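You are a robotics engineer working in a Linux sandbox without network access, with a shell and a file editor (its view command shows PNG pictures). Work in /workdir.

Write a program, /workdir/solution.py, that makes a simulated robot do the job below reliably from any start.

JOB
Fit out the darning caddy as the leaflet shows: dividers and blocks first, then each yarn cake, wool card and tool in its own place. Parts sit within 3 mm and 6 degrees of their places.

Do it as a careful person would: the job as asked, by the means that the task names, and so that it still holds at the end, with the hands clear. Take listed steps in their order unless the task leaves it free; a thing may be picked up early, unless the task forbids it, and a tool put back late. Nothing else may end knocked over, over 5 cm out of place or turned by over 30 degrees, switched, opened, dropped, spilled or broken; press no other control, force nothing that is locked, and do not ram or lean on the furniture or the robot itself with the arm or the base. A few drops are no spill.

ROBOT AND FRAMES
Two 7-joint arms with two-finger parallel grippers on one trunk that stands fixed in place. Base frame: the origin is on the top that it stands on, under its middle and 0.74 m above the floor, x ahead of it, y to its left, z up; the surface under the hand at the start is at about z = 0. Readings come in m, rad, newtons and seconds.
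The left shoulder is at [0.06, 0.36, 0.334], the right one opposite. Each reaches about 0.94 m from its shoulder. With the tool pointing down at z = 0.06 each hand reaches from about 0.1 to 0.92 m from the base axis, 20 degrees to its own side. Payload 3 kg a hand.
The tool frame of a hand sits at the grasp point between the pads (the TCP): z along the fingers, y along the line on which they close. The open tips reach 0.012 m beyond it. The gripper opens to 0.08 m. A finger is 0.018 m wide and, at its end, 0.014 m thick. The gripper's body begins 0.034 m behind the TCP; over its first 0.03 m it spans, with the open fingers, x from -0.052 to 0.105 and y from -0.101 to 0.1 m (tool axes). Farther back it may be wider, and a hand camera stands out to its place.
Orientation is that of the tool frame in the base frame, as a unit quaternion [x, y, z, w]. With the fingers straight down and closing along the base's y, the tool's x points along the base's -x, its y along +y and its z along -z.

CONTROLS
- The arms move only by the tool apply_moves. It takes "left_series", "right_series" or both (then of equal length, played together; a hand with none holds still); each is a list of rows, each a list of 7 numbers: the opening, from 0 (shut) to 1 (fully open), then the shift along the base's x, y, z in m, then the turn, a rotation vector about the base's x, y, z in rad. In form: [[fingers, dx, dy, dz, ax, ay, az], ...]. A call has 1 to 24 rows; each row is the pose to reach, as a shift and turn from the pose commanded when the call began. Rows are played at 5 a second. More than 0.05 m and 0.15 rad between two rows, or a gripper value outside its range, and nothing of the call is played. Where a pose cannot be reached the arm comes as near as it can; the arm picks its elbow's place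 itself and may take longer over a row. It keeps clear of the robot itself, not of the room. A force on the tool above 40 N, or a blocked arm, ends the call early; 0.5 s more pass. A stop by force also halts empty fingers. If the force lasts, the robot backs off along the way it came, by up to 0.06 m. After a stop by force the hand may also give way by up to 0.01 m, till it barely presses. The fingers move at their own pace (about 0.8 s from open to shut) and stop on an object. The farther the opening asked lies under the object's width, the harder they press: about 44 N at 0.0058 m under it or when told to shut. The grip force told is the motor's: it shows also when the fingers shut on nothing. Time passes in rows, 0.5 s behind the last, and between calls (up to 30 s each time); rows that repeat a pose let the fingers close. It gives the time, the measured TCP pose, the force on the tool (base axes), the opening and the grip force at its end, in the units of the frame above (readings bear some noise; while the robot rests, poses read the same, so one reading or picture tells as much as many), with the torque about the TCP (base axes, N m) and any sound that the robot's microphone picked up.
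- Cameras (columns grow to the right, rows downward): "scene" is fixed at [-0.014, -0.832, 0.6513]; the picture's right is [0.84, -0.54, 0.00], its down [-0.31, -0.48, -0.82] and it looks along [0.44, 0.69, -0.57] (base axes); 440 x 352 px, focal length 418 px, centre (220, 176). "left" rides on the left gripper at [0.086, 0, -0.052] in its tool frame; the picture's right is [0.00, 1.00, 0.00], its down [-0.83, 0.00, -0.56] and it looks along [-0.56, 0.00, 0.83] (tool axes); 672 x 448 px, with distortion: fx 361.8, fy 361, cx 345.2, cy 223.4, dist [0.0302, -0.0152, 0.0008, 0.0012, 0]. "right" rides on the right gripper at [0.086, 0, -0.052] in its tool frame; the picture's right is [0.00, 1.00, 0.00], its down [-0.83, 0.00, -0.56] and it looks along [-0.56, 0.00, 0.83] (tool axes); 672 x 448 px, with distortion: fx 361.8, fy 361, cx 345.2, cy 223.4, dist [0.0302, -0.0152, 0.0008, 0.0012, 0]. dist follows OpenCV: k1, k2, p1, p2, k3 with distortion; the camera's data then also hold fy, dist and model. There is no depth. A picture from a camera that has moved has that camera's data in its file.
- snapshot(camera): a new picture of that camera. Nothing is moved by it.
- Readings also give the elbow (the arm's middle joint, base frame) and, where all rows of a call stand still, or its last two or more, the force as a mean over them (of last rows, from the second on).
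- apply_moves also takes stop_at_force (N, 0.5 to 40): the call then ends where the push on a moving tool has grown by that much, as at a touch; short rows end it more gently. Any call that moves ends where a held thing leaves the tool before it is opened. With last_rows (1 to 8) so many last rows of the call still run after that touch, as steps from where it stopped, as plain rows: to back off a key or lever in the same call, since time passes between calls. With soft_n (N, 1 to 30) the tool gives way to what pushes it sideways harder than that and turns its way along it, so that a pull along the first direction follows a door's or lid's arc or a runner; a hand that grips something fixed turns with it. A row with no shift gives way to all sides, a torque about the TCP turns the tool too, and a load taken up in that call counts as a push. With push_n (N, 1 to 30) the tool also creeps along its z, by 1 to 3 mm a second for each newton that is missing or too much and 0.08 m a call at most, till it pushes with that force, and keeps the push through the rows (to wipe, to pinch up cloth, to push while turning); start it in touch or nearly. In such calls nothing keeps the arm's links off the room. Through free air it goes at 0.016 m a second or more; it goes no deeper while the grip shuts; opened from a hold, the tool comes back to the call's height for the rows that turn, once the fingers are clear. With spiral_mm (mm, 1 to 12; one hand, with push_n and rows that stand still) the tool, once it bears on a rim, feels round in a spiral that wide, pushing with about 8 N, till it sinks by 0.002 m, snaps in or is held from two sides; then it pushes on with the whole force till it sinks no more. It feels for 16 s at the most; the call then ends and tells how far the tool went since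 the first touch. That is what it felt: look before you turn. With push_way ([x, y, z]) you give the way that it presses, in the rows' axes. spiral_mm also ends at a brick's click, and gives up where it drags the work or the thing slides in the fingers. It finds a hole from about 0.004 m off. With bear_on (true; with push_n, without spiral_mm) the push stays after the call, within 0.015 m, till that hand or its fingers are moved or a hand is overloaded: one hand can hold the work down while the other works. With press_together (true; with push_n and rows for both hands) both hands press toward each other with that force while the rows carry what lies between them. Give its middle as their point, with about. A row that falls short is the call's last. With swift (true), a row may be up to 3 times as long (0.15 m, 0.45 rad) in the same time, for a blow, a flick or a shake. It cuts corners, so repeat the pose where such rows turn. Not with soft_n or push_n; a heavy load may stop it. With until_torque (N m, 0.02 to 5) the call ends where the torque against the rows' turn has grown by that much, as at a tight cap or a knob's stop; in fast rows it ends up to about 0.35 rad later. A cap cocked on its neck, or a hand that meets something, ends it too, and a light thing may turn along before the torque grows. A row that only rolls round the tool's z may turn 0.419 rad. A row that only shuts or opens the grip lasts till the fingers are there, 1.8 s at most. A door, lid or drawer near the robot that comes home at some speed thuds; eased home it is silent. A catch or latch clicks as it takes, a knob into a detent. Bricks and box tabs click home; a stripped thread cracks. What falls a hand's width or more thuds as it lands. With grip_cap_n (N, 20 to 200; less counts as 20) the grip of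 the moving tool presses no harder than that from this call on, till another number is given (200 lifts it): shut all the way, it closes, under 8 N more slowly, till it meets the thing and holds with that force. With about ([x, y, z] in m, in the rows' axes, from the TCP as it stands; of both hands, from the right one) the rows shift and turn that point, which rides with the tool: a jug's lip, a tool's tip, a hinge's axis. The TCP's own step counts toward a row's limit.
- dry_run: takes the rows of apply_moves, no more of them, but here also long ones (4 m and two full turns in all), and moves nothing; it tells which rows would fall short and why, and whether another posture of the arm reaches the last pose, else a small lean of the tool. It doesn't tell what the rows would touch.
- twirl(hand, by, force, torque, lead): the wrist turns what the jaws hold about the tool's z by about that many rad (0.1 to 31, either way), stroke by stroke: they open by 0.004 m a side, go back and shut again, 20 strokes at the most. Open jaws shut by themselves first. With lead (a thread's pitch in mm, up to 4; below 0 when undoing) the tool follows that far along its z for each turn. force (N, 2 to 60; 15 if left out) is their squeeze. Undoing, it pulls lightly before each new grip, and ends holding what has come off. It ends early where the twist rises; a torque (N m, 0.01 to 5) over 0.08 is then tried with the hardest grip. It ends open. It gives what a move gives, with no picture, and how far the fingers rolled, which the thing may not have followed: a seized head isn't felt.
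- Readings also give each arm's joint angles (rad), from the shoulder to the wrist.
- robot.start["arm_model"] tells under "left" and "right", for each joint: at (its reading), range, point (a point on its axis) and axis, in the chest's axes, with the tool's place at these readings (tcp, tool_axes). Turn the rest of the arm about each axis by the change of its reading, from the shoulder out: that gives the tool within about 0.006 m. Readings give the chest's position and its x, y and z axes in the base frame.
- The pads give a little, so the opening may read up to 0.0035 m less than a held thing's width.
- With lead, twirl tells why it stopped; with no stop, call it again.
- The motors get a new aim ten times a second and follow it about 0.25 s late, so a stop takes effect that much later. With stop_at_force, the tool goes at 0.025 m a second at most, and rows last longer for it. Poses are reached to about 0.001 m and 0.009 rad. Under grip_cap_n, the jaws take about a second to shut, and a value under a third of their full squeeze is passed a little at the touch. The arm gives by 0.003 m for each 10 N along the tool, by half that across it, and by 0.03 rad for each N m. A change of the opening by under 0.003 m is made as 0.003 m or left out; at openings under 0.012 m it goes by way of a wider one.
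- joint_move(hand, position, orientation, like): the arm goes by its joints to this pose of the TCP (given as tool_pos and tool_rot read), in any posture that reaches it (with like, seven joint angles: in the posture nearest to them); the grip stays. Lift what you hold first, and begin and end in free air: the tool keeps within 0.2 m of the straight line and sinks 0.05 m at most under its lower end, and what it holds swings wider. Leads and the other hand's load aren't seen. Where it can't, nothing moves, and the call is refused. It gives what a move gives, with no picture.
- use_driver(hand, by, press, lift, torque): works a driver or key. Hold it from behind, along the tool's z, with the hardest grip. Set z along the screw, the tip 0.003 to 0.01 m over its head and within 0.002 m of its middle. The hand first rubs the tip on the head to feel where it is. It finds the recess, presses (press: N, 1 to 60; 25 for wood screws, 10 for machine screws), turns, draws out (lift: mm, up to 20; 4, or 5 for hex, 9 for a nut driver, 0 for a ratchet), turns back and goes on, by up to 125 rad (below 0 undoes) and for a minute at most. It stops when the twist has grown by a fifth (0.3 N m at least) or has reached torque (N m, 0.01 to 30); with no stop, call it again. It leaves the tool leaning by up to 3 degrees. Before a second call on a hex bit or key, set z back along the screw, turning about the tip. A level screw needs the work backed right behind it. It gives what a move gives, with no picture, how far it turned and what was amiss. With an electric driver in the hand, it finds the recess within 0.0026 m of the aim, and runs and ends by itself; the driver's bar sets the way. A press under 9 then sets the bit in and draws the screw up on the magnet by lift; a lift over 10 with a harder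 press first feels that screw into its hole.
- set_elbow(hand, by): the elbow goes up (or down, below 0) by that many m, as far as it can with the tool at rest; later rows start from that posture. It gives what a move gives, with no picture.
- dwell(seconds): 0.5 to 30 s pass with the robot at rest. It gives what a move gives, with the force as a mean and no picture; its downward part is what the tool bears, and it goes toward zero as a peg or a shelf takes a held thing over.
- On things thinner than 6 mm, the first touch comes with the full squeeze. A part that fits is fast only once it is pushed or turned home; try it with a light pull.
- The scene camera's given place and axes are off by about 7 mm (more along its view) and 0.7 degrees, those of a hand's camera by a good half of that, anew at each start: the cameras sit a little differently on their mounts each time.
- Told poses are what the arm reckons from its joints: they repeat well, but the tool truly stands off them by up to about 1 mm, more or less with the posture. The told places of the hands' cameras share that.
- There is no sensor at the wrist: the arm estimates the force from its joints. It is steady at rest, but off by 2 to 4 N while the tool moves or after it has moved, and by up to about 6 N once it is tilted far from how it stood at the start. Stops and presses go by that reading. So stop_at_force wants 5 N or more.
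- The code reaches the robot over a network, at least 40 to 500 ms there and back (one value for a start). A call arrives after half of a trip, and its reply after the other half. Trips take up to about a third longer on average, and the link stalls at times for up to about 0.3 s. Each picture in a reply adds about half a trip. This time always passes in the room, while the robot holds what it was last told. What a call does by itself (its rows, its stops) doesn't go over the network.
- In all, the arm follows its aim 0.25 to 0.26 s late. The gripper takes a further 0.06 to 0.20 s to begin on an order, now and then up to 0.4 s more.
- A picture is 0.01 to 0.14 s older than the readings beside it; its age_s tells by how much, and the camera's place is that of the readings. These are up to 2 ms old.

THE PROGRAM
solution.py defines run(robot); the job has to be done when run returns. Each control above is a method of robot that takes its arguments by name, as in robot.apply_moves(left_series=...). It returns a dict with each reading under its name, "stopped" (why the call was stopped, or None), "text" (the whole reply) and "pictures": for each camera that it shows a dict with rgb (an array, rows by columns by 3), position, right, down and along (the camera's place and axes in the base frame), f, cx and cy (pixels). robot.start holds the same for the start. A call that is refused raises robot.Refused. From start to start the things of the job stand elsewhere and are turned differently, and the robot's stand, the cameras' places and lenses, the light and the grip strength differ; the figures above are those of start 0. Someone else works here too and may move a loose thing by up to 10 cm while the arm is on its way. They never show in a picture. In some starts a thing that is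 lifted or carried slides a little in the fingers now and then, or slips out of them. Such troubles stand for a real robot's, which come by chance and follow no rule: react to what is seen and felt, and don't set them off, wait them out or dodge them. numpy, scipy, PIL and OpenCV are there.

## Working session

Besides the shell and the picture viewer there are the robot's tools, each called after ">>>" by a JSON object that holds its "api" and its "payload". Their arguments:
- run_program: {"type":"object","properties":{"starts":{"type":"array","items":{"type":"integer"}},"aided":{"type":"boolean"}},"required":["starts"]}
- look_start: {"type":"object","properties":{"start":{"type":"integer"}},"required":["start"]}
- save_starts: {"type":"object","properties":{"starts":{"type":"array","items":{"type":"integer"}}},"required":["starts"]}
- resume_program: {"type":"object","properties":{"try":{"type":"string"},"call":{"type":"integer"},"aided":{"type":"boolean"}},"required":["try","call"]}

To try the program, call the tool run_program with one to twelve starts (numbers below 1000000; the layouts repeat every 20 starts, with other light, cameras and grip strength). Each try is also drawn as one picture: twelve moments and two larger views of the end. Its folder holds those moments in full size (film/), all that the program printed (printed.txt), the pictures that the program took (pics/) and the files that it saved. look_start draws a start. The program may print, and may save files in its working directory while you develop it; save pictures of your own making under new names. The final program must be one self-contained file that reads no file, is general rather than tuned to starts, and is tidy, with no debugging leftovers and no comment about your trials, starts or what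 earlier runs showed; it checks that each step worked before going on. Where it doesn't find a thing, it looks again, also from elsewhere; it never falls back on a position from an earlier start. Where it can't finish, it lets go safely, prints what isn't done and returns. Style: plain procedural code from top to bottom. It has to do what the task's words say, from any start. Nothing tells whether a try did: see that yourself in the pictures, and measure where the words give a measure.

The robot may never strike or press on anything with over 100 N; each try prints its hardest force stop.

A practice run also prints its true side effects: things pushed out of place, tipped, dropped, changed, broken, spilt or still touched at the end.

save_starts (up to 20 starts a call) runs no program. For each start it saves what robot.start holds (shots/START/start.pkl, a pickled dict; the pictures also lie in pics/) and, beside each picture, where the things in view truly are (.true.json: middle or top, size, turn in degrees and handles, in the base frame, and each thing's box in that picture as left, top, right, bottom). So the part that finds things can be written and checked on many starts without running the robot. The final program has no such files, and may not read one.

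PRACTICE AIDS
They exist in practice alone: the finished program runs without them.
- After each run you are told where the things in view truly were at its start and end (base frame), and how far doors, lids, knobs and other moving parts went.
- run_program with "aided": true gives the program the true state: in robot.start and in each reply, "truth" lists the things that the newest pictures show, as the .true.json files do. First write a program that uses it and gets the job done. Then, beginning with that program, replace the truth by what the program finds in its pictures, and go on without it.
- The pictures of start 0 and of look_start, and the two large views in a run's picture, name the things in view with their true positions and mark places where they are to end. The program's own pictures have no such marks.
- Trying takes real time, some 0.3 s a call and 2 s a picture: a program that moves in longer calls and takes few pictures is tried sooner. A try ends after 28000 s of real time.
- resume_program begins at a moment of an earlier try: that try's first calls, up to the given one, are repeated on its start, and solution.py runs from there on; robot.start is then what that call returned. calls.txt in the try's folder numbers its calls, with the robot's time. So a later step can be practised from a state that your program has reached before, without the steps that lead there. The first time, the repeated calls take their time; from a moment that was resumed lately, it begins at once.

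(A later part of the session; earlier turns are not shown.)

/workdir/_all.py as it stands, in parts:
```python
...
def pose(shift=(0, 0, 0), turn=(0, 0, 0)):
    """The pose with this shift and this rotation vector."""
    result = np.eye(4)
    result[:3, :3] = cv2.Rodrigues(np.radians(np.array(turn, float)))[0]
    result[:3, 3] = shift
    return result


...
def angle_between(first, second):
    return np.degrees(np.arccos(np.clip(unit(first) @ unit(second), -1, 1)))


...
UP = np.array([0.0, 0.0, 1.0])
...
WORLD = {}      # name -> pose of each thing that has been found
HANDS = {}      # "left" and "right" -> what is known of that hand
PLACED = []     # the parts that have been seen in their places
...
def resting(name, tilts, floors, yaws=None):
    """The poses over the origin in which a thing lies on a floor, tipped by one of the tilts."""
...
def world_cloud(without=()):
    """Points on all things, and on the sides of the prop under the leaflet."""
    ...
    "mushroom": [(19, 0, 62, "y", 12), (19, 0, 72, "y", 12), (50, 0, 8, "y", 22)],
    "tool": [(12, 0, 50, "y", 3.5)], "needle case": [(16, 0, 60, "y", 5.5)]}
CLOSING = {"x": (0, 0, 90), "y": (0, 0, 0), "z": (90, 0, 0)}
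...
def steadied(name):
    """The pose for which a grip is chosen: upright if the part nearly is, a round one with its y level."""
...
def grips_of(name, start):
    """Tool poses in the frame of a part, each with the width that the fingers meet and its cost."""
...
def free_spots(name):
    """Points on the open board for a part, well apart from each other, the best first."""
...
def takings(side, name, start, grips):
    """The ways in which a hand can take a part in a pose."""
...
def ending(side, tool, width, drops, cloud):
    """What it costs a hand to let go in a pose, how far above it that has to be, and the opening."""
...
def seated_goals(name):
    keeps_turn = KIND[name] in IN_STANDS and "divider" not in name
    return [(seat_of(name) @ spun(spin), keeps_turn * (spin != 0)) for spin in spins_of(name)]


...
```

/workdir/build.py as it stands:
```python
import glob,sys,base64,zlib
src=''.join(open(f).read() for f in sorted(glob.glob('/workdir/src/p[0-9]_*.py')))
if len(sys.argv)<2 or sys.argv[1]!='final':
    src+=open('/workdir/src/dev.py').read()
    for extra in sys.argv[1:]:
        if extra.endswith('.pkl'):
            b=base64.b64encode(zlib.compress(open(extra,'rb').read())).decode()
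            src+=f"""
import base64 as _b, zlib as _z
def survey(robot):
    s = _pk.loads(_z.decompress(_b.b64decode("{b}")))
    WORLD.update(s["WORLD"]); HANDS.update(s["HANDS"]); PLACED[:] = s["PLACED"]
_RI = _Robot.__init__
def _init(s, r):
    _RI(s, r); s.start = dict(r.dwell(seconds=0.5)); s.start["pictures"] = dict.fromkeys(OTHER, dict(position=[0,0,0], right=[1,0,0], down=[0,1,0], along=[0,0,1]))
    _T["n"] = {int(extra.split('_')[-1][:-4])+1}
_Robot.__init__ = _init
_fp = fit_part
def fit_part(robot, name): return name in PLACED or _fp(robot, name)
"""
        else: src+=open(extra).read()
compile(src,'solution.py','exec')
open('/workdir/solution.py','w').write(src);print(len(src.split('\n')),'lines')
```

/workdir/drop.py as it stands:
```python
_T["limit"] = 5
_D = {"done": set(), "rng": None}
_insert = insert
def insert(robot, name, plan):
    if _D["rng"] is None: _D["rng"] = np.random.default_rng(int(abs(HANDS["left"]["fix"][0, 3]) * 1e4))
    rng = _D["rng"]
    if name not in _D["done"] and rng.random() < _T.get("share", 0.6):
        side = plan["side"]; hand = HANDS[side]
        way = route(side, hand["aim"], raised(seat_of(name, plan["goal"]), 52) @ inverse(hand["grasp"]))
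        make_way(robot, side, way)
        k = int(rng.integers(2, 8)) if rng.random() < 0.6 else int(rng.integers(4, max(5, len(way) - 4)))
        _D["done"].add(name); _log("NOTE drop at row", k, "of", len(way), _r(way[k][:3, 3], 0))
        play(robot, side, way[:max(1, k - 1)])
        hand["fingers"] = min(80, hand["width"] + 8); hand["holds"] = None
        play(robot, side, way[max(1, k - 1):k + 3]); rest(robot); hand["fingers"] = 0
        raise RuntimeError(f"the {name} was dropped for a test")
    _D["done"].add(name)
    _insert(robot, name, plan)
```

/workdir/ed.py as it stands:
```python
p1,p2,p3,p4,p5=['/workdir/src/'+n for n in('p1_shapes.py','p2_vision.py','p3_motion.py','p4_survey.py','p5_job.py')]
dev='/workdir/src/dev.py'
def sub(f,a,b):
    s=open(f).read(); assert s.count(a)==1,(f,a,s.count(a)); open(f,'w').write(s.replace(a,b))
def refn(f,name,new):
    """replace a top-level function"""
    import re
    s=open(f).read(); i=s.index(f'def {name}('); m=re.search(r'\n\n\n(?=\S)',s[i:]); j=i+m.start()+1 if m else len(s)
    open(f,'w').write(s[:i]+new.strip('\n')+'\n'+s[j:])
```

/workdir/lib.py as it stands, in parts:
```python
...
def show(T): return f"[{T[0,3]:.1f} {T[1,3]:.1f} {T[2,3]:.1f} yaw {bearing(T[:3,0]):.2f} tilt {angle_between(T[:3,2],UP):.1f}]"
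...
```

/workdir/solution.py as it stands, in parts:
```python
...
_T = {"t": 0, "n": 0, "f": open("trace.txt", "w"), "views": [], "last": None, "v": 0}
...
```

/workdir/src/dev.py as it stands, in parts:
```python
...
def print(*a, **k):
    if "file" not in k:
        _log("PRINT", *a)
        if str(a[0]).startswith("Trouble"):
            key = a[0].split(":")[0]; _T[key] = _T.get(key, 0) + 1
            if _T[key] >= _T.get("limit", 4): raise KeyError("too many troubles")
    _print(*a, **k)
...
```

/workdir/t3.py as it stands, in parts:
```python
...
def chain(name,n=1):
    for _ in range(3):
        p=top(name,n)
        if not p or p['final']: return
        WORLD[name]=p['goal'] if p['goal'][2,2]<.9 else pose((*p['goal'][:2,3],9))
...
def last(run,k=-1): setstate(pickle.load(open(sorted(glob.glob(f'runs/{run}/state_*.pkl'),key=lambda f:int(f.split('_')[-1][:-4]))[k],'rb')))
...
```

```bash
cd /workdir && cat > t8.py <<'EOF'
from t3 import *
last('021_start36',12); n='latch hook'; print(PLACED[-1],show(WORLD['caddy']))
spot=free_spots(n)[0]; print(spot)
WORLD[n]=pose(spot)@resting(n,[(0,90,0)],[0],[0])[0]
start=steadied(n); g=grips_of(n,start); print(len(g))
for side in HANDS:
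    T=list(takings(side,n,start,g)); print(side,len(T),[(round(angle_between(t['grip'][:3,2],-UP)),round(t['cost'],1)) for t in T[:16]])
cloud=world_cloud([n])
from collections import Counter
c=Counter()
for grip,w,_ in g:
    for side in HANDS:
        for e,_ in seated_goals(n):
            k=ending(side,e@grip,w,(0,8),cloud)
            if k[0]<np.inf: c[side,round(angle_between(grip[:3,2],-UP)),tuple(grip[:3,3].round()),round((start@grip)[2,0],1),k[1]]+=1
for k in c: print(k,c[k])
EOF
python3 t8.py
```

```text
blue card [352.3 20.5 7.3 yaw -0.09 tilt 0.2]
[ 251.01 -385.49    9.  ]
47
left 25 [(75, np.float64(7.3)), (80, np.float64(6.5)), (85, np.float64(5.8)), (90, np.float64(5.2)), (95, np.float64(4.6)), (100, np.float64(4.2)), (105, np.float64(3.8)), (110, np.float64(3.6)), (115, np.float64(3.6)), (120, np.float64(3.7)), (125, np.float64(3.7)), (130, np.float64(3.8)), (135, np.float64(3.9)), (140, np.float64(4.3)), (145, np.float64(4.9)), (120, np.float64(3.8))]
right 3 [(65, np.float64(5.5)), (65, np.float64(5.2)), (60, np.float64(3.3))]
('left', 35, (np.float64(11.0), np.float64(0.0), np.float64(50.0)), np.float64(-0.8), 0) 40
('left', 35, (np.float64(11.0), np.float64(0.0), np.float64(50.0)), np.float64(-0.8), 8) 3
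('right', 35, (np.float64(11.0), np.float64(0.0), np.float64(50.0)), np.float64(-0.8), 0) 34
('right', 35, (np.float64(11.0), np.float64(0.0), np.float64(50.0)), np.float64(-0.8), 8) 4
('left', 40, (np.float64(11.0), np.float64(0.0), np.float64(50.0)), np.float64(-0.8), 0) 36
('left', 40, (np.float64(11.0), np.float64(0.0), np.float64(50.0)), np.float64(-0.8), 8) 6
('right', 40, (np.float64(11.0), np.float64(0.0), np.float64(50.0)), np.float64(-0.8), 0) 26
('right', 40, (np.float64(11.0), np.float64(0.0), np.float64(50.0)), np.float64(-0.8), 8) 5
('left', 45, (np.float64(11.0), np.float64(0.0), np.float64(50.0)), np.float64(-0.7), 8) 13
('left', 45, (np.float64(11.0), np.float64(0.0), np.float64(50.0)), np.float64(-0.7), 0) 28
('right', 45, (np.float64(11.0), np.float64(0.0), np.float64(50.0)), np.float64(-0.7), 8) 10
('right', 45, (np.float64(11.0), np.float64(0.0), np.float64(50.0)), np.float64(-0.7), 0) 19
('left', 50, (np.float64(12.0), np.float64(0.0), np.float64(50.0)), np.float64(-0.6), 8) 11
('left', 50, (np.float64(12.0), np.float64(0.0), np.float64(50.0)), np.float64(-0.6), 0) 20
('right', 50, (np.float64(12.0), np.float64(0.0), np.float64(50.0)), np.float64(-0.6), 8) 10
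('right', 50, (np.float64(12.0), np.float64(0.0), np.float64(50.0)), np.float64(-0.6), 0) 12
('left', 55, (np.float64(12.0), np.float64(0.0), np.float64(50.0)), np.float64(-0.6), 8) 7
('left', 55, (np.float64(12.0), np.float64(0.0), np.float64(50.0)), np.float64(-0.6), 0) 14
('right', 55, (np.float64(12.0), np.float64(0.0), np.float64(50.0)), np.float64(-0.6), 8) 4
('right', 55, (np.float64(12.0), np.float64(0.0), np.float64(50.0)), np.float64(-0.6), 0) 8
('left', 60, (np.float64(11.0), np.float64(0.0), np.float64(50.0)), np.float64(-0.5), 8) 6
('left', 60, (np.float64(11.0), np.float64(0.0), np.float64(50.0)), np.float64(-0.5), 0) 9
('right', 60, (np.float64(11.0), np.float64(0.0), np.float64(50.0)), np.float64(-0.5), 8) 2
('right', 60, (np.float64(11.0), np.float64(0.0), np.float64(50.0)), np.float64(-0.5), 0) 5
('left', 65, (np.float64(11.0), np.float64(0.0), np.float64(50.0)), np.float64(-0.4), 0) 9
('right', 65, (np.float64(11.0), np.float64(0.0), np.float64(50.0)), np.float64(-0.4), 0) 5
('left', 70, (np.float64(11.0), np.float64(0.0), np.float64(50.0)), np.float64(-0.3), 0) 7
('right', 70, (np.float64(11.0), np.float64(0.0), np.float64(50.0)), np.float64(-0.3), 8) 1
('right', 70, (np.float64(11.0), np.float64(0.0), np.float64(50.0)), np.float64(-0.3), 0) 4
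('left', 75, (np.float64(11.0), np.float64(0.0), np.float64(50.0)), np.float64(-0.3), 0) 1
('left', 60, (np.float64(11.0), np.float64(0.0), np.float64(50.0)), np.float64(0.5), 8) 9
('right', 60, (np.float64(11.0), np.float64(0.0), np.float64(50.0)), np.float64(0.5), 8) 5
('left', 55, (np.float64(12.0), np.float64(0.0), np.float64(50.0)), np.float64(0.6), 0) 9
('left', 55, (np.float64(12.0), np.float64(0.0), np.float64(50.0)), np.float64(0.6), 8) 1
('right', 55, (np.float64(12.0), np.float64(0.0), np.float64(50.0)), np.float64(0.6), 0) 6
('right', 55, (np.float64(12.0), np.float64(0.0), np.float64(50.0)), np.float64(0.6), 8) 1
('left', 50, (np.float64(12.0), np.float64(0.0), np.float64(50.0)), np.float64(0.6), 8) 4
('left', 50, (np.float64(12.0), np.float64(0.0), np.float64(50.0)), np.float64(0.6), 0) 10
('right', 50, (np.float64(12.0), np.float64(0.0), np.float64(50.0)), np.float64(0.6), 8) 4
('right', 50, (np.float64(12.0), np.float64(0.0), np.float64(50.0)), np.float64(0.6), 0) 7
('left', 45, (np.float64(11.0), np.float64(0.0), np.float64(50.0)), np.float64(0.7), 8) 9
('left', 45, (np.float64(11.0), np.float64(0.0), np.float64(50.0)), np.float64(0.7), 0) 11
('right', 45, (np.float64(11.0), np.float64(0.0), np.float64(50.0)), np.float64(0.7), 8) 8
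('right', 45, (np.float64(11.0), np.float64(0.0), np.float64(50.0)), np.float64(0.7), 0) 10
('left', 40, (np.float64(11.0), np.float64(0.0), np.float64(50.0)), np.float64(0.8), 8) 7
('left', 40, (np.float64(11.0), np.float64(0.0), np.float64(50.0)), np.float64(0.8), 0) 17
('right', 40, (np.float64(11.0), np.float64(0.0), np.float64(50.0)), np.float64(0.8), 0) 18
('right', 40, (np.float64(11.0), np.float64(0.0), np.float64(50.0)), np.float64(0.8), 8) 5
('left', 35, (np.float64(11.0), np.float64(0.0), np.float64(50.0)), np.float64(0.8), 0) 23
('left', 35, (np.float64(11.0), np.float64(0.0), np.float64(50.0)), np.float64(0.8), 8) 4
('right', 35, (np.float64(11.0), np.float64(0.0), np.float64(50.0)), np.float64(0.8), 0) 27
('right', 35, (np.float64(11.0), np.float64(0.0), np.float64(50.0)), np.float64(0.8), 8) 4
('left', 30, (np.float64(10.0), np.float64(0.0), np.float64(50.0)), np.float64(0.9), 0) 28
('left', 30, (np.float64(10.0), np.float64(0.0), np.float64(50.0)), np.float64(0.9), 8) 7
('right', 30, (np.float64(10.0), np.float64(0.0), np.float64(50.0)), np.float64(0.9), 0) 32
('right', 30, (np.float64(10.0), np.float64(0.0), np.float64(50.0)), np.float64(0.9), 8) 6
```

```bash
cd /workdir && python3 - <<'EOF'
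from ed import *
sub(p5,'"tool": [(12, 0, 50, "y", 3.5)], "needle case": [(16, 0, 60, "y", 5.5)]','"tool": [(12, 0, 54, "y", 3.5)], "needle case": [(16, 0, 62, "y", 5.5)]')
EOF
cat > t8.py <<'EOF'
from t3 import *
last('021_start36',12); n='latch hook'
spot=free_spots(n)[1]; print(spot)
for yaw in (0,90,200):
    WORLD[n]=pose(spot)@resting(n,[(0,90,0)],[0],[yaw])[0]; chain(n)
EOF
python3 t8.py
```

```text
[ 386.01 -385.7     9.  ]
latch hook [341.0 -385.7 14.9 yaw 0.00 tilt 90.0] round 0 107 10.4
   right 2.5 12 36.0 26.0 0 [11.  0. 54.] 45 [336.  -4.  26. -41.  -0.  45.] [394.  50.  88.  48.   0. -44.] [306.3 -53.1 33.6 yaw -37.11 tilt 0.6]
latch hook [386.0 -430.7 14.9 yaw 90.00 tilt 90.0] round 0 13 6.1
   right 7.3 12 36.0 26.0 12 [11.  0. 54.] 70 [326.  -3.  26.  48.  -0.  20.] [ 389.   53.   88. -112.   -0.  -70.] [306.3 -53.1 33.6 yaw 165.41 tilt 0.6]
latch hook [428.3 -370.3 14.9 yaw -160.00 tilt 90.0] round 0 0 0.2
latch hook [428.3 -370.3 14.9 yaw -160.00 tilt 90.0] round 1 29 23.8
   right 4.1 12 36.0 26.0 0 [11.  0. 54.] 135 [319.  -5.  26. -20.   0.  45.] [ 397.   -3.   26. -102.    0.   45.] [483.5 -424.8 14.9 yaw -123.43 tilt 90.0]
latch hook [483.5 -424.8 14.9 yaw -123.43 tilt 90.0] round 0 104 17.7
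   right 2.9 12 36.0 26.0 0 [11.  0. 54.] 70 [ 397.   -3.   26. -102.    0.  -20.] [389.  53.  88.  68.   0.  70.] [306.3 -53.1 33.6 yaw 165.16 tilt 0.6]
```

```bash
cd /workdir && cat > first5.py <<'EOF'
_T["share"] = 0.9
_fit_part = fit_part
def fit_part(robot, name):
    return "cake" not in name and _fit_part(robot, name)
EOF
python3 build.py drop.py first5.py && python3 -c "import ast;ast.parse(open('solution.py').read())"
```

```text
1976 lines
```

>>> {"api": "run_program", "payload": {"starts": [40,36,39,21,1,2,4,7,9,10], "aided": true}}

```text
start 40: the program ran to its end; ended at 717 s after 317 calls; force stops 0; side effects: none; picture: runs/023_start40/film.png
truly, at the start (base frame, m): long divider middle [0.378, 0.21, 0.039], turned -90.0 degrees; short divider middle [0.34, 0.21, 0.038], turned -90.0 degrees; short divider middle [0.302, 0.21, 0.038], turned -90.0 degrees; yarn cake middle [0.524, 0.213, 0.033], turned 123.0 degrees; yarn cake middle [0.533, 0.333, 0.033], turned 70.0 degrees; yarn cake middle [0.509, 0.042, 0.033], turned -94.0 degrees; slotted block middle [0.5, -0.03, 0.031], turned -90.0 degrees; drilled block middle [0.505, -0.155, 0.031], turned -134.0 degrees; small darning mushroom middle [0.372, -0.526, 0.051], turned 39.0 degrees; darning wool card middle [0.474, -0.401, 0.044], turned -90.0 degrees; darning wool card middle [0.474, -0.269, 0.044], turned -90.0 degrees; darning wool card middle [0.474, -0.335, 0.044], turned -90.0 degrees; short loom pick middle [0.345, -0.386, 0.058], turned -90.0 degrees; short crochet hook middle [0.345, -0.254, 0.058], turned -90.0 degrees; latch hook middle [0.345, -0.342, 0.058], turned -90.0 degrees; needle case middle [0.345, -0.298, 0.05], turned -90.0 degrees
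truly, at the end (base frame, m): long divider middle [0.355, -0.08, 0.043], turned -90.0 degrees; short divider middle [0.34, 0.21, 0.038], turned -90.0 degrees; short divider middle [0.302, 0.211, 0.038], turned -90.0 degrees; yarn cake middle [0.524, 0.213, 0.033], turned 123.0 degrees; yarn cake middle [0.533, 0.333, 0.033], turned 70.0 degrees; yarn cake middle [0.509, 0.042, 0.033], turned -94.0 degrees; slotted block middle [0.5, -0.03, 0.031], turned -90.0 degrees; drilled block middle [0.505, -0.155, 0.031], turned -134.0 degrees; small darning mushroom middle [0.372, -0.526, 0.051], turned 39.0 degrees; darning wool card middle [0.474, -0.401, 0.044], turned -90.0 degrees; darning wool card middle [0.474, -0.269, 0.044], turned -90.0 degrees; darning wool card middle [0.474, -0.335, 0.044], turned -90.0 degrees; short crochet hook middle [0.345, -0.254, 0.058], turned -90.0 degrees; latch hook middle [0.345, -0.342, 0.058], turned -90.0 degrees; needle case middle [0.345, -0.298, 0.05], turned -90.0 degrees; divider holder middle [0.34, 0.21, 0.017], turned -90.0 degrees
Trouble with the long divider: the long divider was dropped for a test.
Trouble with the left short divider: the left short divider was dropped for a test.
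Trouble with the left short divider: the left short divider is not where it was.
Trouble with the left short divider: the left short divider is not where it was.
Trouble with the left short divider: the left short divider is not where it was.
ble with the {name}: {error}.")
    ~~~~~^^^^^^^^^^^^^^^^^^^^^^^^^^^^^^^^^^^^^^
  File "solution.py", line 1938, in print
    if _T[key] >= _T.get("limit", 4): raise KeyError("too many troubles")
                                      ^^^^^^^^^^^^^^^^^^^^^^^^^^^^^^^^^^^
KeyError: 'too many troubles'

start 36: the program ran to its end; ended at 345 s after 155 calls; force stops 0; side effects: none; picture: runs/023_start36/film.png
truly, at the start (base frame, m): long divider middle [0.378, 0.31, 0.039], turned -90.0 degrees; short divider middle [0.34, 0.31, 0.038], turned -90.0 degrees; short divider middle [0.302, 0.31, 0.038], turned -90.0 degrees; yarn cake middle [0.559, 0.323, 0.033], turned 80.0 degrees; yarn cake middle [0.506, 0.41, 0.033], turned -132.0 degrees; yarn cake middle [0.421, 0.166, 0.033], turned 116.0 degrees; slotted block middle [0.502, 0.228, 0.031], turned 170.0 degrees; drilled block middle [0.508, -0.082, 0.031], turned 25.0 degrees; small darning mushroom middle [0.384, -0.426, 0.051], turned 1.0 degrees; darning wool card middle [0.473, -0.301, 0.044], turned -90.0 degrees; darning wool card middle [0.473, -0.169, 0.044], turned -90.0 degrees; darning wool card middle [0.473, -0.235, 0.044], turned -90.0 degrees; short loom pick middle [0.345, -0.286, 0.058], turned -90.0 degrees; short crochet hook middle [0.345, -0.154, 0.058], turned -90.0 degrees; latch hook middle [0.345, -0.242, 0.058], turned -90.0 degrees; needle case middle [0.345, -0.198, 0.05], turned -90.0 degrees
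truly, at the end (base frame, m): long divider middle [0.355, 0.02, 0.043], turned -90.0 degrees; short divider middle [0.339, 0.311, 0.038], turned -90.0 degrees; short divider middle [0.302, 0.31, 0.038], turned -90.0 degrees; yarn cake middle [0.559, 0.323, 0.033], turned 80.0 degrees; yarn cake middle [0.506, 0.41, 0.033], turned -132.0 degrees; yarn cake middle [0.421, 0.166, 0.033], turned 116.0 degrees; slotted block middle [0.502, 0.228, 0.031], turned 170.0 degrees; drilled block middle [0.508, -0.082, 0.031], turned 25.0 degrees; small darning mushroom middle [0.384, -0.426, 0.051], turned 1.0 degrees; darning wool card middle [0.473, -0.301, 0.044], turned -90.0 degrees; darning wool card middle [0.473, -0.169, 0.044], turned -90.0 degrees; darning wool card middle [0.473, -0.235, 0.044], turned -90.0 degrees; short loom pick middle [0.345, -0.286, 0.058], turned -90.0 degrees; short crochet hook middle [0.345, -0.154, 0.058], turned -90.0 degrees; latch hook middle [0.345, -0.242, 0.058], turned -90.0 degrees; needle case middle [0.345, -0.198, 0.05], turned -90.0 degrees
Trouble with the left short divider: the left short divider was dropped for a test.
Trouble with the left short divider: the left hand was stopped on its way.
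Trouble with the left short divider: the left hand was stopped on its way.
Trouble with the left short divider: the left hand was stopped on its way.
ble with the {name}: {error}.")
    ~~~~~^^^^^^^^^^^^^^^^^^^^^^^^^^^^^^^^^^^^^^
  File "solution.py", line 1938, in print
    if _T[key] >= _T.get("limit", 4): raise KeyError("too many troubles")
                                      ^^^^^^^^^^^^^^^^^^^^^^^^^^^^^^^^^^^
KeyError: 'too many troubles'

start 39: the program ran to its end; ended at 1662 s after 747 calls; force stops 22, the hardest at 52 N; side effects: none; picture: runs/023_start39/film.png
truly, at the start (base frame, m): long divider middle [0.328, 0.26, 0.039], turned -90.0 degrees; yarn cake middle [0.416, 0.309, 0.033], turned 119.0 degrees; yarn cake middle [0.455, 0.41, 0.033], turned 119.0 degrees; yarn cake middle [0.449, 0.116, 0.033], turned 135.0 degrees; slotted block middle [0.438, 0.028, 0.031], turned -70.0 degrees; drilled block middle [0.476, -0.136, 0.031], turned -88.0 degrees; small darning mushroom middle [0.385, -0.479, 0.051], turned 36.0 degrees; darning wool card middle [0.423, -0.351, 0.044], turned -90.0 degrees; darning wool card middle [0.423, -0.219, 0.044], turned -90.0 degrees; darning wool card middle [0.423, -0.285, 0.044], turned -90.0 degrees; short loom pick middle [0.295, -0.336, 0.058], turned -90.0 degrees; short crochet hook middle [0.295, -0.204, 0.058], turned -90.0 degrees; latch hook middle [0.295, -0.292, 0.058], turned -90.0 degrees; needle case middle [0.295, -0.248, 0.05], turned -90.0 degrees; caddy leaflet middle [0.625, -0.03, 0.133], turned -90.0 degrees; card stand middle [0.425, -0.285, 0.021], turned -90.0 degrees
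truly, at the end (base frame, m): long divider middle [0.326, -0.024, 0.035], turned -92.0 degrees; short divider middle [0.198, 0.134, 0.011], turned 150.0 degrees; short divider middle [0.252, 0.26, 0.038], turned -90.0 degrees; yarn cake middle [0.416, 0.309, 0.033], turned 119.0 degrees; yarn cake middle [0.455, 0.41, 0.033], turned 119.0 degrees; yarn cake middle [0.449, 0.116, 0.033], turned 135.0 degrees; slotted block middle [0.438, 0.028, 0.031], turned -70.0 degrees; drilled block middle [0.476, -0.136, 0.031], turned -88.0 degrees; small darning mushroom middle [0.385, -0.479, 0.051], turned 36.0 degrees; darning wool card middle [0.424, -0.351, 0.044], turned -90.0 degrees; darning wool card middle [0.424, -0.219, 0.044], turned -90.0 degrees; darning wool card middle [0.424, -0.285, 0.044], turned -90.0 degrees; short loom pick middle [0.295, -0.336, 0.058], turned -90.0 degrees; short crochet hook middle [0.295, -0.204, 0.058], turned -90.0 degrees; latch hook middle [0.295, -0.292, 0.058], turned -90.0 degrees; needle case middle [0.295, -0.248, 0.05], turned -90.0 degrees
Trouble with the long divider: the long divider was dropped for a test.
Trouble with the left short divider: the left short divider was dropped for a test.
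Trouble with the left short divider: the left short divider does not go into its place.
Trouble with the left short divider: the left short divider does not go into its place.
Trouble with the left short divider: the left short divider does not go into its place.
ble with the {name}: {error}.")
    ~~~~~^^^^^^^^^^^^^^^^^^^^^^^^^^^^^^^^^^^^^^
  File "solution.py", line 1938, in print
    if _T[key] >= _T.get("limit", 4): raise KeyError("too many troubles")
                                      ^^^^^^^^^^^^^^^^^^^^^^^^^^^^^^^^^^^
KeyError: 'too many troubles'

start 21: the program ran to its end; ended at 1516 s after 554 calls; force stops 0; side effects: none; picture: runs/023_start21/film.png
truly, at the start (base frame, m): long divider middle [0.328, 0.26, 0.039], turned -90.0 degrees; short divider middle [0.29, 0.26, 0.038], turned -90.0 degrees; short divider middle [0.252, 0.26, 0.038], turned -90.0 degrees; yarn cake middle [0.433, 0.214, 0.033], turned 90.0 degrees; yarn cake middle [0.425, 0.15, 0.033], turned -90.0 degrees; slotted block middle [0.445, 0.063, 0.031], turned 41.0 degrees; drilled block middle [0.454, -0.123, 0.031], turned -171.0 degrees; small darning mushroom middle [0.393, -0.427, 0.051], turned 132.0 degrees; darning wool card middle [0.423, -0.351, 0.044], turned -90.0 degrees; darning wool card middle [0.423, -0.219, 0.044], turned -90.0 degrees; darning wool card middle [0.423, -0.285, 0.044], turned -90.0 degrees; short loom pick middle [0.295, -0.336, 0.058], turned -90.0 degrees; short crochet hook middle [0.295, -0.204, 0.058], turned -90.0 degrees; latch hook middle [0.295, -0.292, 0.058], turned -90.0 degrees; needle case middle [0.295, -0.248, 0.05], turned -90.0 degrees; caddy leaflet middle [0.631, -0.029, 0.133], turned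 -89.0 degrees
truly, at the end (base frame, m): long divider middle [0.305, -0.03, 0.043], turned 90.0 degrees; short divider middle [0.306, 0.0, 0.042], turned 180.0 degrees; short divider middle [0.319, 0.148, 0.011], turned -54.0 degrees; yarn cake middle [0.433, 0.214, 0.033], turned 90.0 degrees; yarn cake middle [0.38, 0.375, 0.033], turned -131.0 degrees; yarn cake middle [0.425, 0.15, 0.033], turned -90.0 degrees; slotted block middle [0.445, 0.063, 0.031], turned 41.0 degrees; drilled block middle [0.454, -0.123, 0.031], turned -171.0 degrees; small darning mushroom middle [0.393, -0.427, 0.051], turned 132.0 degrees; darning wool card middle [0.423, -0.351, 0.044], turned -90.0 degrees; darning wool card middle [0.423, -0.219, 0.044], turned -90.0 degrees; darning wool card middle [0.423, -0.285, 0.044], turned -90.0 degrees; short loom pick middle [0.295, -0.336, 0.058], turned -90.0 degrees; short crochet hook middle [0.295, -0.204, 0.058], turned -90.0 degrees; needle case middle [0.295, -0.248, 0.05], turned -90.0 degrees; divider holder middle [0.291, 0.26, 0.017], turned -90.0 degrees
Trouble with the long divider: the long divider was dropped for a test.
Trouble with the left short divider: the left short divider was dropped for a test.
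Trouble with the left short divider: there is no room for the fingers round the left short divider.
Trouble with the right short divider: the right short divider was dropped for a test.
Trouble with the right short divider: neither hand can take the right short divider as it lies.
Trouble with the right short divider: neither hand can take the right short divider as it lies.
Trouble with the right short divider: neither hand can take the right short divider as it lies.
ble with the {name}: {error}.")
    ~~~~~^^^^^^^^^^^^^^^^^^^^^^^^^^^^^^^^^^^^^^
  File "solution.py", line 1938, in print
    if _T[key] >= _T.get("limit", 4): raise KeyError("too many troubles")
                                      ^^^^^^^^^^^^^^^^^^^^^^^^^^^^^^^^^^^
KeyError: 'too many troubles'

start 1: the simulator could not run this start; take another

start 2: the program ran to its end; ended at 1076 s after 476 calls; force stops 0; side effects: none; picture: runs/023_start2/film.png
truly, at the start (base frame, m): long divider middle [0.328, 0.26, 0.039], turned -90.0 degrees; short divider middle [0.29, 0.26, 0.038], turned -90.0 degrees; yarn cake middle [0.484, 0.305, 0.033], turned 158.0 degrees; yarn cake middle [0.49, 0.381, 0.033], turned -18.0 degrees; yarn cake middle [0.41, 0.143, 0.033], turned -112.0 degrees; slotted block middle [0.422, 0.056, 0.031], turned -83.0 degrees; drilled block middle [0.452, -0.127, 0.031], turned -144.0 degrees; small darning mushroom middle [0.382, -0.438, 0.051], turned 100.0 degrees; darning wool card middle [0.423, -0.351, 0.044], turned -90.0 degrees; darning wool card middle [0.423, -0.219, 0.044], turned -90.0 degrees; darning wool card middle [0.423, -0.285, 0.044], turned -90.0 degrees; short loom pick middle [0.295, -0.336, 0.058], turned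 -90.0 degrees; short crochet hook middle [0.295, -0.204, 0.058], turned -90.0 degrees; latch hook middle [0.295, -0.292, 0.058], turned -90.0 degrees; needle case middle [0.295, -0.248, 0.05], turned -90.0 degrees; caddy leaflet middle [0.632, -0.001, 0.133], turned -90.0 degrees
truly, at the end (base frame, m): long divider middle [0.305, -0.03, 0.043], turned -90.0 degrees; short divider middle [0.305, 0.0, 0.042], turned -180.0 degrees; short divider middle [0.304, -0.06, 0.042], turned -180.0 degrees; yarn cake middle [0.484, 0.305, 0.033], turned 158.0 degrees; yarn cake middle [0.49, 0.381, 0.033], turned -18.0 degrees; yarn cake middle [0.41, 0.143, 0.033], turned -112.0 degrees; slotted block middle [0.272, 0.03, 0.039], turned -90.0 degrees; drilled block middle [0.272, -0.09, 0.039], turned -90.0 degrees; small darning mushroom middle [0.382, -0.438, 0.051], turned 100.0 degrees; darning wool card middle [0.423, -0.351, 0.044], turned -90.0 degrees; darning wool card middle [0.423, -0.219, 0.044], turned -90.0 degrees; darning wool card middle [0.423, -0.285, 0.044], turned -90.0 degrees; short loom pick middle [0.295, -0.336, 0.058], turned -90.0 degrees; short crochet hook middle [0.295, -0.204, 0.058], turned -90.0 degrees; latch hook middle [0.295, -0.292, 0.058], turned -90.0 degrees; needle case middle [0.295, -0.248, 0.05], turned -90.0 degrees
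Trouble with the long divider: the long divider was dropped for a test.
Trouble with the left short divider: the left short divider was dropped for a test.
Trouble with the left short divider: the left short divider is not where it was.
Trouble with the slotted block: the slotted block was dropped for a test.
Trouble with the drilled block: the drilled block was dropped for a test.
Not done: teal cake, red cake, yellow cake, mushroom, green card, pink card, blue card, latch hook, crochet hook, loom pick, needle case.

start 4: the simulator could not run this start; take another

start 7: the program ran to its end; ended at 1197 s after 551 calls; force stops 0; side effects: none; picture: runs/023_start7/film.png
truly, at the start (base frame, m): long divider middle [0.328, 0.26, 0.039], turned -90.0 degrees; short divider middle [0.29, 0.26, 0.038], turned -90.0 degrees; short divider middle [0.252, 0.26, 0.038], turned -90.0 degrees; yarn cake middle [0.497, 0.379, 0.033], turned -63.0 degrees; yarn cake middle [0.455, 0.295, 0.033], turned 159.0 degrees; yarn cake middle [0.453, 0.161, 0.033], turned -121.0 degrees; slotted block middle [0.471, 0.084, 0.031], turned -83.0 degrees; drilled block middle [0.433, -0.065, 0.031], turned 89.0 degrees; small darning mushroom middle [0.504, -0.388, 0.051], turned -19.0 degrees; darning wool card middle [0.424, -0.351, 0.044], turned -90.0 degrees; darning wool card middle [0.424, -0.219, 0.044], turned -90.0 degrees; darning wool card middle [0.424, -0.285, 0.044], turned -90.0 degrees; short loom pick middle [0.295, -0.336, 0.058], turned -90.0 degrees; short crochet hook middle [0.295, -0.204, 0.058], turned -90.0 degrees; latch hook middle [0.295, -0.292, 0.058], turned -90.0 degrees; needle case middle [0.295, -0.248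, 0.05], turned -90.0 degrees
truly, at the end (base frame, m): long divider middle [0.305, -0.029, 0.043], turned -90.0 degrees; short divider middle [0.305, -0.06, 0.042], turned -180.0 degrees; yarn cake middle [0.497, 0.379, 0.033], turned -63.0 degrees; yarn cake middle [0.455, 0.295, 0.033], turned 159.0 degrees; yarn cake middle [0.453, 0.161, 0.033], turned -121.0 degrees; drilled block middle [0.273, -0.091, 0.039], turned -90.0 degrees; small darning mushroom middle [0.504, -0.388, 0.051], turned -19.0 degrees; darning wool card middle [0.424, -0.351, 0.044], turned -90.0 degrees; darning wool card middle [0.424, -0.219, 0.044], turned -90.0 degrees; darning wool card middle [0.424, -0.285, 0.044], turned -90.0 degrees; short loom pick middle [0.295, -0.336, 0.058], turned -90.0 degrees; short crochet hook middle [0.295, -0.204, 0.058], turned -90.0 degrees; latch hook middle [0.295, -0.292, 0.058], turned -90.0 degrees; needle case middle [0.295, -0.248, 0.05], turned -90.0 degrees; yellow jumper middle [0.312, 0.586, 0.028], its own corners (two of the hem, then the upper outer ends) [[0.408, 0.573, 0.01], [0.227, 0.496, 0.008], [0.266, 0.57, 0.008], [0.307, 0.641, 0.009]], the middle of its top edge [0.326, 0.518, 0.006], 20% lying open; canvas basket middle [0.31, 0.584, 0.035], turned -90.0 degrees
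Trouble with the long divider: the long divider was dropped for a test.
Trouble with the left short divider: the left short divider was dropped for a test.
Trouble with the right short divider: the right short divider was dropped for a test.
Trouble with the slotted block: the slotted block slipped out of the fingers.
Trouble with the drilled block: the drilled block was dropped for a test.
Not done: teal cake, red cake, yellow cake, mushroom, green card, pink card, blue card, latch hook, crochet hook, loom pick, needle case.

start 9: the program did not end by itself; ended at 215 s after 97 calls; force stops 0; side effects: none; picture: runs/023_start9/film.png
truly, at the start (base frame, m): long divider middle [0.378, 0.31, 0.039], turned -90.0 degrees; short divider middle [0.34, 0.31, 0.038], turned -90.0 degrees; short divider middle [0.302, 0.31, 0.038], turned -90.0 degrees; yarn cake middle [0.439, 0.281, 0.033], turned -146.0 degrees; yarn cake middle [0.515, 0.378, 0.033], turned -132.0 degrees; yarn cake middle [0.465, 0.19, 0.033], turned -22.0 degrees; slotted block middle [0.473, 0.111, 0.031], turned 167.0 degrees; drilled block middle [0.486, -0.015, 0.031], turned 10.0 degrees; small darning mushroom middle [0.363, -0.374, 0.051], turned 144.0 degrees; darning wool card middle [0.473, -0.301, 0.044], turned -90.0 degrees; darning wool card middle [0.473, -0.169, 0.044], turned -90.0 degrees; darning wool card middle [0.473, -0.235, 0.044], turned -90.0 degrees; short loom pick middle [0.345, -0.286, 0.058], turned -90.0 degrees; short crochet hook middle [0.345, -0.154, 0.058], turned -90.0 degrees; latch hook middle [0.345, -0.242, 0.058], turned -90.0 degrees; needle case middle [0.345, -0.198, 0.05], turned -90.0 degrees
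truly, at the end (base frame, m): long divider middle [0.407, 0.264, 0.034], turned -88.0 degrees; short divider middle [0.34, 0.31, 0.038], turned -90.0 degrees; short divider middle [0.302, 0.31, 0.038], turned -90.0 degrees; yarn cake middle [0.439, 0.281, 0.033], turned -146.0 degrees; yarn cake middle [0.515, 0.378, 0.033], turned -132.0 degrees; yarn cake middle [0.465, 0.19, 0.033], turned -22.0 degrees; slotted block middle [0.473, 0.111, 0.031], turned 167.0 degrees; drilled block middle [0.486, -0.015, 0.031], turned 10.0 degrees; small darning mushroom middle [0.363, -0.374, 0.051], turned 144.0 degrees; darning wool card middle [0.473, -0.301, 0.044], turned -90.0 degrees; darning wool card middle [0.473, -0.169, 0.044], turned -90.0 degrees; darning wool card middle [0.473, -0.235, 0.044], turned -90.0 degrees; short loom pick middle [0.345, -0.286, 0.058], turned -90.0 degrees; short crochet hook middle [0.345, -0.154, 0.058], turned -90.0 degrees; latch hook middle [0.345, -0.242, 0.058], turned -90.0 degrees; needle case middle [0.345, -0.198, 0.05], turned -90.0 degrees
Trouble with the long divider: the long divider was dropped for a test.

start 10: the simulator could not run this start; take another
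```

```bash
cd /workdir; free -m | head -2; ls runs/ | grep 023; tail -5 runs/023_start9/trace.txt | cut -c1-200; tail -3 runs/023_start9/printed.txt; ls runs/023_start1 2>/dev/null; python3 tr.py 023_start40 023_start36 023_start39 023_start21 | cut -c1-800
```

```text
               total        used        free      shared  buff/cache   available
Mem:            3984         360        3464          13         392        3624
023_start1
023_start10
023_start2
023_start21
023_start36
023_start39
023_start4
023_start40
023_start7
023_start9
[62 148s]   still long divider True [377.3 310.2 12.5 yaw -90.0 tilt 0.3] v14 s=0.92
[66 157s]   took op 3.6
[66 157s] NOTE drop at row 6 of 17 [397.0, 222.0, 142.0]
[69 162s] PRINT Trouble with the long divider: the long divider was dropped for a test.
[97 214s]   find long divider True [403.3 259.6 12.6 yaw -83.7 tilt 0.3] 0.60 v 15 8
Trouble with the long divider: the long divider was dropped for a test.
pics
printed.txt
solution.py
state_57.pkl
trace.txt
views.pkl
== 023_start40
58 long divider | L c1.5 67 143s NOTE drop at row 9 of 15 [385.0, 13.0, 142.0] 
   !70 the long divider was dropped for a test.
   <long divider True [388.0 166.4 13.1 yaw -81.4 tilt 2.9] 0.58> <long divider True [394.9 78.3 30.2 yaw -89.9 tilt 14.2] 0.77> <long divider True [394.7 77.5 31.4 yaw 90.0 tilt 14.5] 0.92> 116 256s NOTE long divider True [395.0, 84.0, 57.0] tilt 15 truth d=[0.0, -0.0, 0.0] tilt 15 L c0.4 tilt14.5 52/0.8 34/1.6 33/1.3 32/0.2 28/0.3 0/0.5
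159 left short divider | R c2.0 170 389s NOTE drop at row 3 of 18 [309.0, 191.0, 147.0] 
   !173 the left short divider was dropped for a test.
   <left short divider True [339.9 210.9 12.7 yaw 90.0 tilt 0.1] 0.82> 203 455s NOTE left short divider True [340.0, 211.0, 38.0] tilt 0 truth d=[0.0, -1.0, 0.0] tilt 0 R c1.5 STILL?0.14 
   !208 the left short divider is not where it was.
   <left short divider True [339.8 210.7 13.0 yaw 90.1 tilt 0.2] 0.90> 237 534s NOTE left short divider True [340.0, 211.0, 38.0] tilt 0 truth d=[0.0, -1.0, -0.0] tilt 0 L c1.9 STILL?0.67 
   !246 the left short divider is not where it was.
   <left short divider True [339.9 210.8 12.7 yaw 90.0 tilt 0.1] 0.86> 273 621s NOTE left short divider True [340.0, 211.0, 38.0] tilt 0 truth d=[0.0, -1.0, 0.0] tilt 0 R c2.5 STILL?0.25 
   !278 the left short divider is not where it was.
   <left short divider True [340.0 210.7 12.9 yaw 90.0 tilt 0.1] 0.90> 307 691s NOTE left short divider True [340.0, 211.0, 38.0] tilt 0 truth d=[0.0, -1.0, 0.0] tilt 0 R c2.5 STILL?0.14 
   !317 the left short divider is not where it was.
   317 716s END cpu 211.803635781
== 023_start36
101 left short divider | L c2.4 p20 110 257s NOTE drop at row 3 of 18 [349.0, 294.0, 145.0] 
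   !113 the left short divider was dropped for a test.
   
   [125 left hand out of reach, approached as far as the arm can: row 7 (row 7: the arm would meet the other arm; short by 0.019 m and 0.0 rad)]
   
   !125 the left hand was stopped on its way.
   
   [135 left hand out of reach, approached as far as the arm can: row 7 (row 7: the arm would meet the other arm; short by 0.017 m and 0.0 rad)]
   
   !135 the left hand was stopped on its way.
   
   [145 left hand out of reach, approached as far as the arm can: row 7 (row 7: the arm would meet the other arm; short by 0.018 m and 0.0 rad)]
   
   !145 the left hand was stopped on its way.
   
   [155 left hand out of reach, approached as far as the arm can: row 7 (row 7: the arm would meet the other arm; short by 0.018 m and 0.0 rad)]
   
   !155 the left hand was stopped on its way.
   155 345s END cpu 129.055055682
== 023_start39
57 long divider | R c1.7 69 168s NOTE drop at row 3 of 14 [331.0, 227.0, 142.0] 
   !72 the long divider was dropped for a test.
   <long divider True [327.9 259.8 13.1 yaw -89.5 tilt 0.6] 0.88> 102 231s NOTE long divider True [328.0, 260.0, 39.0] tilt 1 truth d=[-0.0, 0.0, -0.0] tilt 0 R c2.6 52/0.9 33/0.7 33/0.4 27/0.9 0/0.3
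146 left short divider | R c2.2 158 372s NOTE drop at row 6 of 18 [305.0, 179.0, 147.0] 
   !161 the left short divider was dropped for a test.
   <left short divider True [294.3 258.3 12.9 yaw 90.0 tilt 2.8] 0.50> <left short divider True [307.7 191.6 25.8 yaw 66.2 tilt 91.9] 0.86> <left short divider True [307.8 191.4 24.6 yaw 66.3 tilt 94.2] 0.94> 206 505s NOTE left short divider True [331.0, 182.0, 23.0] tilt 94 truth d=[-1.0, 0.0, 0.0] tilt 94 L c5.7 p90 tilt94.2 REGRASP G[1.3,5.5,-0.1][1.8,0.4,-0.9]s0.72 <left short divider True [294.4 256.7 12.9 yaw 89.9 tilt 2.8] 0.50> <left short divider True [218.9 -181.5 13.0 yaw -59.6 tilt 94.1] 0.86> <left short divider True [219.2 -181.4 11.3 yaw -59.7 tilt 90.0] 0.94> 265 682s NOTE left short divider True [198.0, -194.0, 11.0] tilt 90 truth d=[0.0, -1.0, -0.0] tilt 90 L c8.6 p90 tilt90.0 REGRASP <left short divider True [294.5 254.9 13.0 yaw 89.9 tilt 2.4] 0.50> <left short divider 
   [366 stopped in row 6 (right hand): the force on the tool passed its limit at 45 N (the readings are from after the stop); the commanded pose is now the meas]
   
   [367 stopped in row 3 (right hand): the force on the tool passed its limit at 40 N (the readings are from after the stop); the commanded pose is now the meas]
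   60/6.7 
   [371 stopped in row 3 (right hand): the force on the tool passed its limit at 49 N (the readings are from after the stop); the commanded pose is now the meas]
   60/7.5 
   [375 stopped in row 2 (right hand): the force on the tool passed its limit at 40 N (the readings are from after the stop); the commanded pose is now the meas]
   60/8.0 
   [379 stopped in row 2 (right hand): the force on the tool passed its limit at 40 N (the readings are from after the stop); the commanded pose is now the meas]
   60/7.8 
   [383 stopped in row 19 (right hand): the force on the tool passed its limit at 44 N (the readings are from after the stop); the commanded pose is now the mea]
   60/9.8 W 61/9.8 W 61/9.8 
   [395 stopped in row 6 (right hand): the force on the tool passed its limit at 45 N (the readings are from after the stop); the commanded pose is now the meas]
   60/11.0 
   [399 stopped in row 8 (right hand): the force on the tool passed its limit at 46 N (the readings are from after the stop); the commanded pose is now the meas]
   
   [400 stopped in row 2 (right hand): the force on the tool passed its limit at 46 N (the readings are from after the stop); the commanded pose is now the meas]
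   60/10.1 
   [404 stopped in row 2 (right hand): the force on the tool passed its limit at 40 N (the readings are from after the stop); the commanded pose is now the meas]
   60/10.1 
   [408 stopped in row 2 (right hand): the force on the tool passed its limit at 40 N (the readings are from after the stop); the commanded pose is now the meas]
   60/10.0 
   [412 stopped in row 2 (right hand): the force on the tool passed its limit at 52 N (the readings are from after the stop); the commanded pose is now the meas]
   60/9.2 
   [416 stopped in row 18 (right hand): the force on the tool passed its limit at 42 N (the readings are from after the stop); the commanded pose is now the mea]
   61/10.6 W 60/10.9 W 61/11.4 
   [428 stopped in row 7 (right hand): the force on the tool passed its limit at 46 N (the readings are from after the stop); the commanded pose is now the meas]
   60/12.6 
   [432 stopped in row 8 (right hand): the force on the tool passed its limit at 45 N (the readings are from after the stop); the commanded pose is now the meas]
   
   [433 stopped in row 2 (right hand): the force on the tool passed its limit at 49 N (the readings are from after the stop); the commanded pose is now the meas]
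   60/10.3 
   [437 stopped in row 2 (right hand): the force on the tool passed its limit at 40 N (the readings are from after the stop); the commanded pose is now the meas]
   60/10.4 
   [441 stopped in row 2 (right hand): the force on the tool passed its limit at 45 N (the readings are from after the stop); the commanded pose is now the meas]
   60/10.1 
   [445 stopped in row 2 (right hand): the force on the tool passed its limit at 40 N (the readings are from after the stop); the commanded pose is now the meas]
   60/10.1 
   [449 stopped in row 17 (right hand): the force on the tool passed its limit at 41 N (the readings are from after the stop); the commanded pose is now the mea]
   61/11.7 W 60/11.9 W 61/12.2 
   [461 stopped in row 7 (right hand): the force on the tool passed its limit at 46 N (the readings are from after the stop); the commanded pose is now the meas]
   
   !462 the left short divider does not go into its place.
   478 1124s NOTE left short divider True [355.0, -646.0, 358.0] tilt 4 truth d=[1.0, -0.0, -29.0] tilt 2 60/1.9 
   [492 stopped in row 2 (right hand): the force on the tool passed its limit at 40 N (the readings are from after the stop); the commanded pose is now the meas]
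   30/3.1 33/0.8 33/1.0 33/0.4 30/0.6 W 30/1.0 W 30/1.6 39/1.1 33/1.0 33/1.0 33/0.9 33/0.4 30/1.0 W 30/1.3 W 30/1.9 39/0.9 33/1.2 32/1.1 33/0.6 30/0.3 W 30/1.2 W 30/1.4 
   !583 the left short divider does not go into its place.
   599 1340s NOTE left short divider True [357.0, -647.0, 344.0] tilt 4 truth d=[2.0, 1.0, 0.0] tilt 4 52/1.9 33/0.7 33/0.3 30/0.3 W 30/0.5 W 30/1.1 39/0.5 33/0.8 33/0.3 30/0.3 W 30/1.1 W 30/1.2 39/0.8 33/0.7 33/0.6 30/1.1 W 30/1.2 W 30/1.6 
   !684 the left short divider does not go into its place.
   <left short divider True [293.2 256.6 12.9 yaw 87.1 tilt 0.1] 0.48> <left short divider True [245.9 -10.2 46.1 yaw 90.2 tilt 11.0] 0.80> <left short divider True [249.4 -7.2 22.1 yaw 90.3 tilt 8.2] 0.60> 735 1625s NOTE left short divider True [246.0, -6.0, 47.0] tilt 8 truth d=[80.0, -18.0, -12.0] tilt 90 R c1.5 tilt8.2 
   !747 the fingers did not close on the left short divider.
   747 1661s END cpu 414.380709285
== 023_start21
58 long divider | R c1.7 70 162s NOTE drop at row 3 of 14 [331.0, 226.0, 142.0] 
   !73 the long divider was dropped for a test.
   <long divider True [324.4 261.3 12.8 yaw -90.0 tilt 1.6] 0.76> 103 221s NOTE long divider True [325.0, 261.0, 39.0] tilt 2 truth d=[1.0, 1.0, 0.0] tilt 7 R c2.6 G[-1.1,1.6,-5.3][5.1,0.0,-0.0]s0.87 46/1.9 34/0.4 27/0.4 -1/0.3
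139 left short divider | R c2.2 150 353s NOTE drop at row 7 of 18 [308.0, 157.0, 147.0] 
   !153 the left short divider was dropped for a test.
   <left short divider True [294.2 257.2 13.2 yaw 90.2 tilt 3.4] 0.51> <left short divider True [306.6 186.2 24.2 yaw 65.1 tilt 93.5] 0.94> <left short divider True [306.5 186.7 24.5 yaw 65.1 tilt 93.8] 0.95> 198 482s NOTE left short divider True [329.0, 176.0, 23.0] tilt 94 truth d=[-0.0, 1.0, -1.0] tilt 94 R c5.1 p105 tilt93.8 REGRASP G[1.8,4.6,-1.5][0.3,-0.4,0.0]s0.82 <left short divider True [293.5 257.9 12.9 yaw 87.1 tilt 0.4] 0.46> <left short divider True [218.7 147.2 10.7 yaw -60.0 tilt 90.8] 0.93> <left short divider True [219.3 148.0 10.4 yaw -60.3 tilt 85.5] 0.97> 264 678s NOTE left short divider True [198.0, 136.0, 12.0] tilt 86 truth d=[0.0, 0.0, -1.0] tilt 90 R c2.4 p55 tilt85.5 
   !272 there is no room for the fingers round the left short divider.
   <left short divider True [294.0 263.1 13.2 yaw 90.2 tilt 3.4] 0.50> <left short divider True [219.4 147.8 12.2 yaw -60.2 tilt 90.9] 0.92> <left short divider True [219.3 148.1 11.3 yaw -60.3 tilt 90.2] 0.97> 315 839s NOTE left short divider True [198.0, 136.0, 11.0] tilt 90 truth d=[0.0, 0.0, -0.0] tilt 90 R c4.3 p60 tilt90.2 52/2.1 33/0.8 33/0.7 33/0.2 27/0.1 -0/0.5
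369 right short divider | R c1.8 380 986s NOTE drop at row 12 of 25 [314.0, 88.0, 132.0] 
   [382 heard: thud]
   
   !383 the right short divider was dropped for a test.
   <right short divider True [293.7 248.1 12.8 yaw 87.2 tilt 1.0] 0.59> <right short divider True [298.0 132.7 11.4 yaw 125.8 tilt 87.5] 0.93> <right short divider True [298.1 133.1 11.0 yaw 125.8 tilt 87.0] 0.96> 428 1113s NOTE right short divider True [318.0, 148.0, 12.0] tilt 87 truth d=[1.0, 0.0, -1.0] tilt 90 
   !428 neither hand can take the right short divider as it lies.
   <right short divider True [295.4 248.7 13.1 yaw 90.3 tilt 2.4] 0.58> <right short divider True [298.0 132.6 11.0 yaw 125.8 tilt 86.9] 0.94> <right short divider True [298.3 133.1 11.6 yaw 125.7 tilt 89.1] 0.95> 470 1247s NOTE right short divider True [319.0, 148.0, 12.0] tilt 89 truth d=[0.0, 0.0, -1.0] tilt 90 
   !470 neither hand can take the right short divider as it lies.
   <right short divider True [293.9 248.5 13.0 yaw 87.2 tilt 0.8] 0.60> <right short divider True [298.1 132.6 11.0 yaw 125.8 tilt 88.4] 0.95> <right short divider True [298.1 133.0 11.4 yaw 125.8 tilt 87.8] 0.96> 512 1382s NOTE right short divider True [318.0, 148.0, 12.0] tilt 88 truth d=[1.0, 0.0, -1.0] tilt 90 
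   !512 neither hand can take the right short divider as it lies.
   <right short divider True [293.9 247.9 13.1 yaw 87.3 tilt 0.5] 0.60> <right short divider True [298.2 132.5 11.2 yaw 125.7 tilt 89.8] 0.93> <right short divider True [298.2 133.1 11.4 yaw 125.8 tilt 88.4] 0.95> 554 1516s NOTE right short divider True [319.0, 148.0, 12.0] tilt 88 truth d=[0.0, 0.0, -1.0] tilt 90 
   !554 neither hand can take the right short divider as it lies.
   554 1516s END cpu 541.517726149
```

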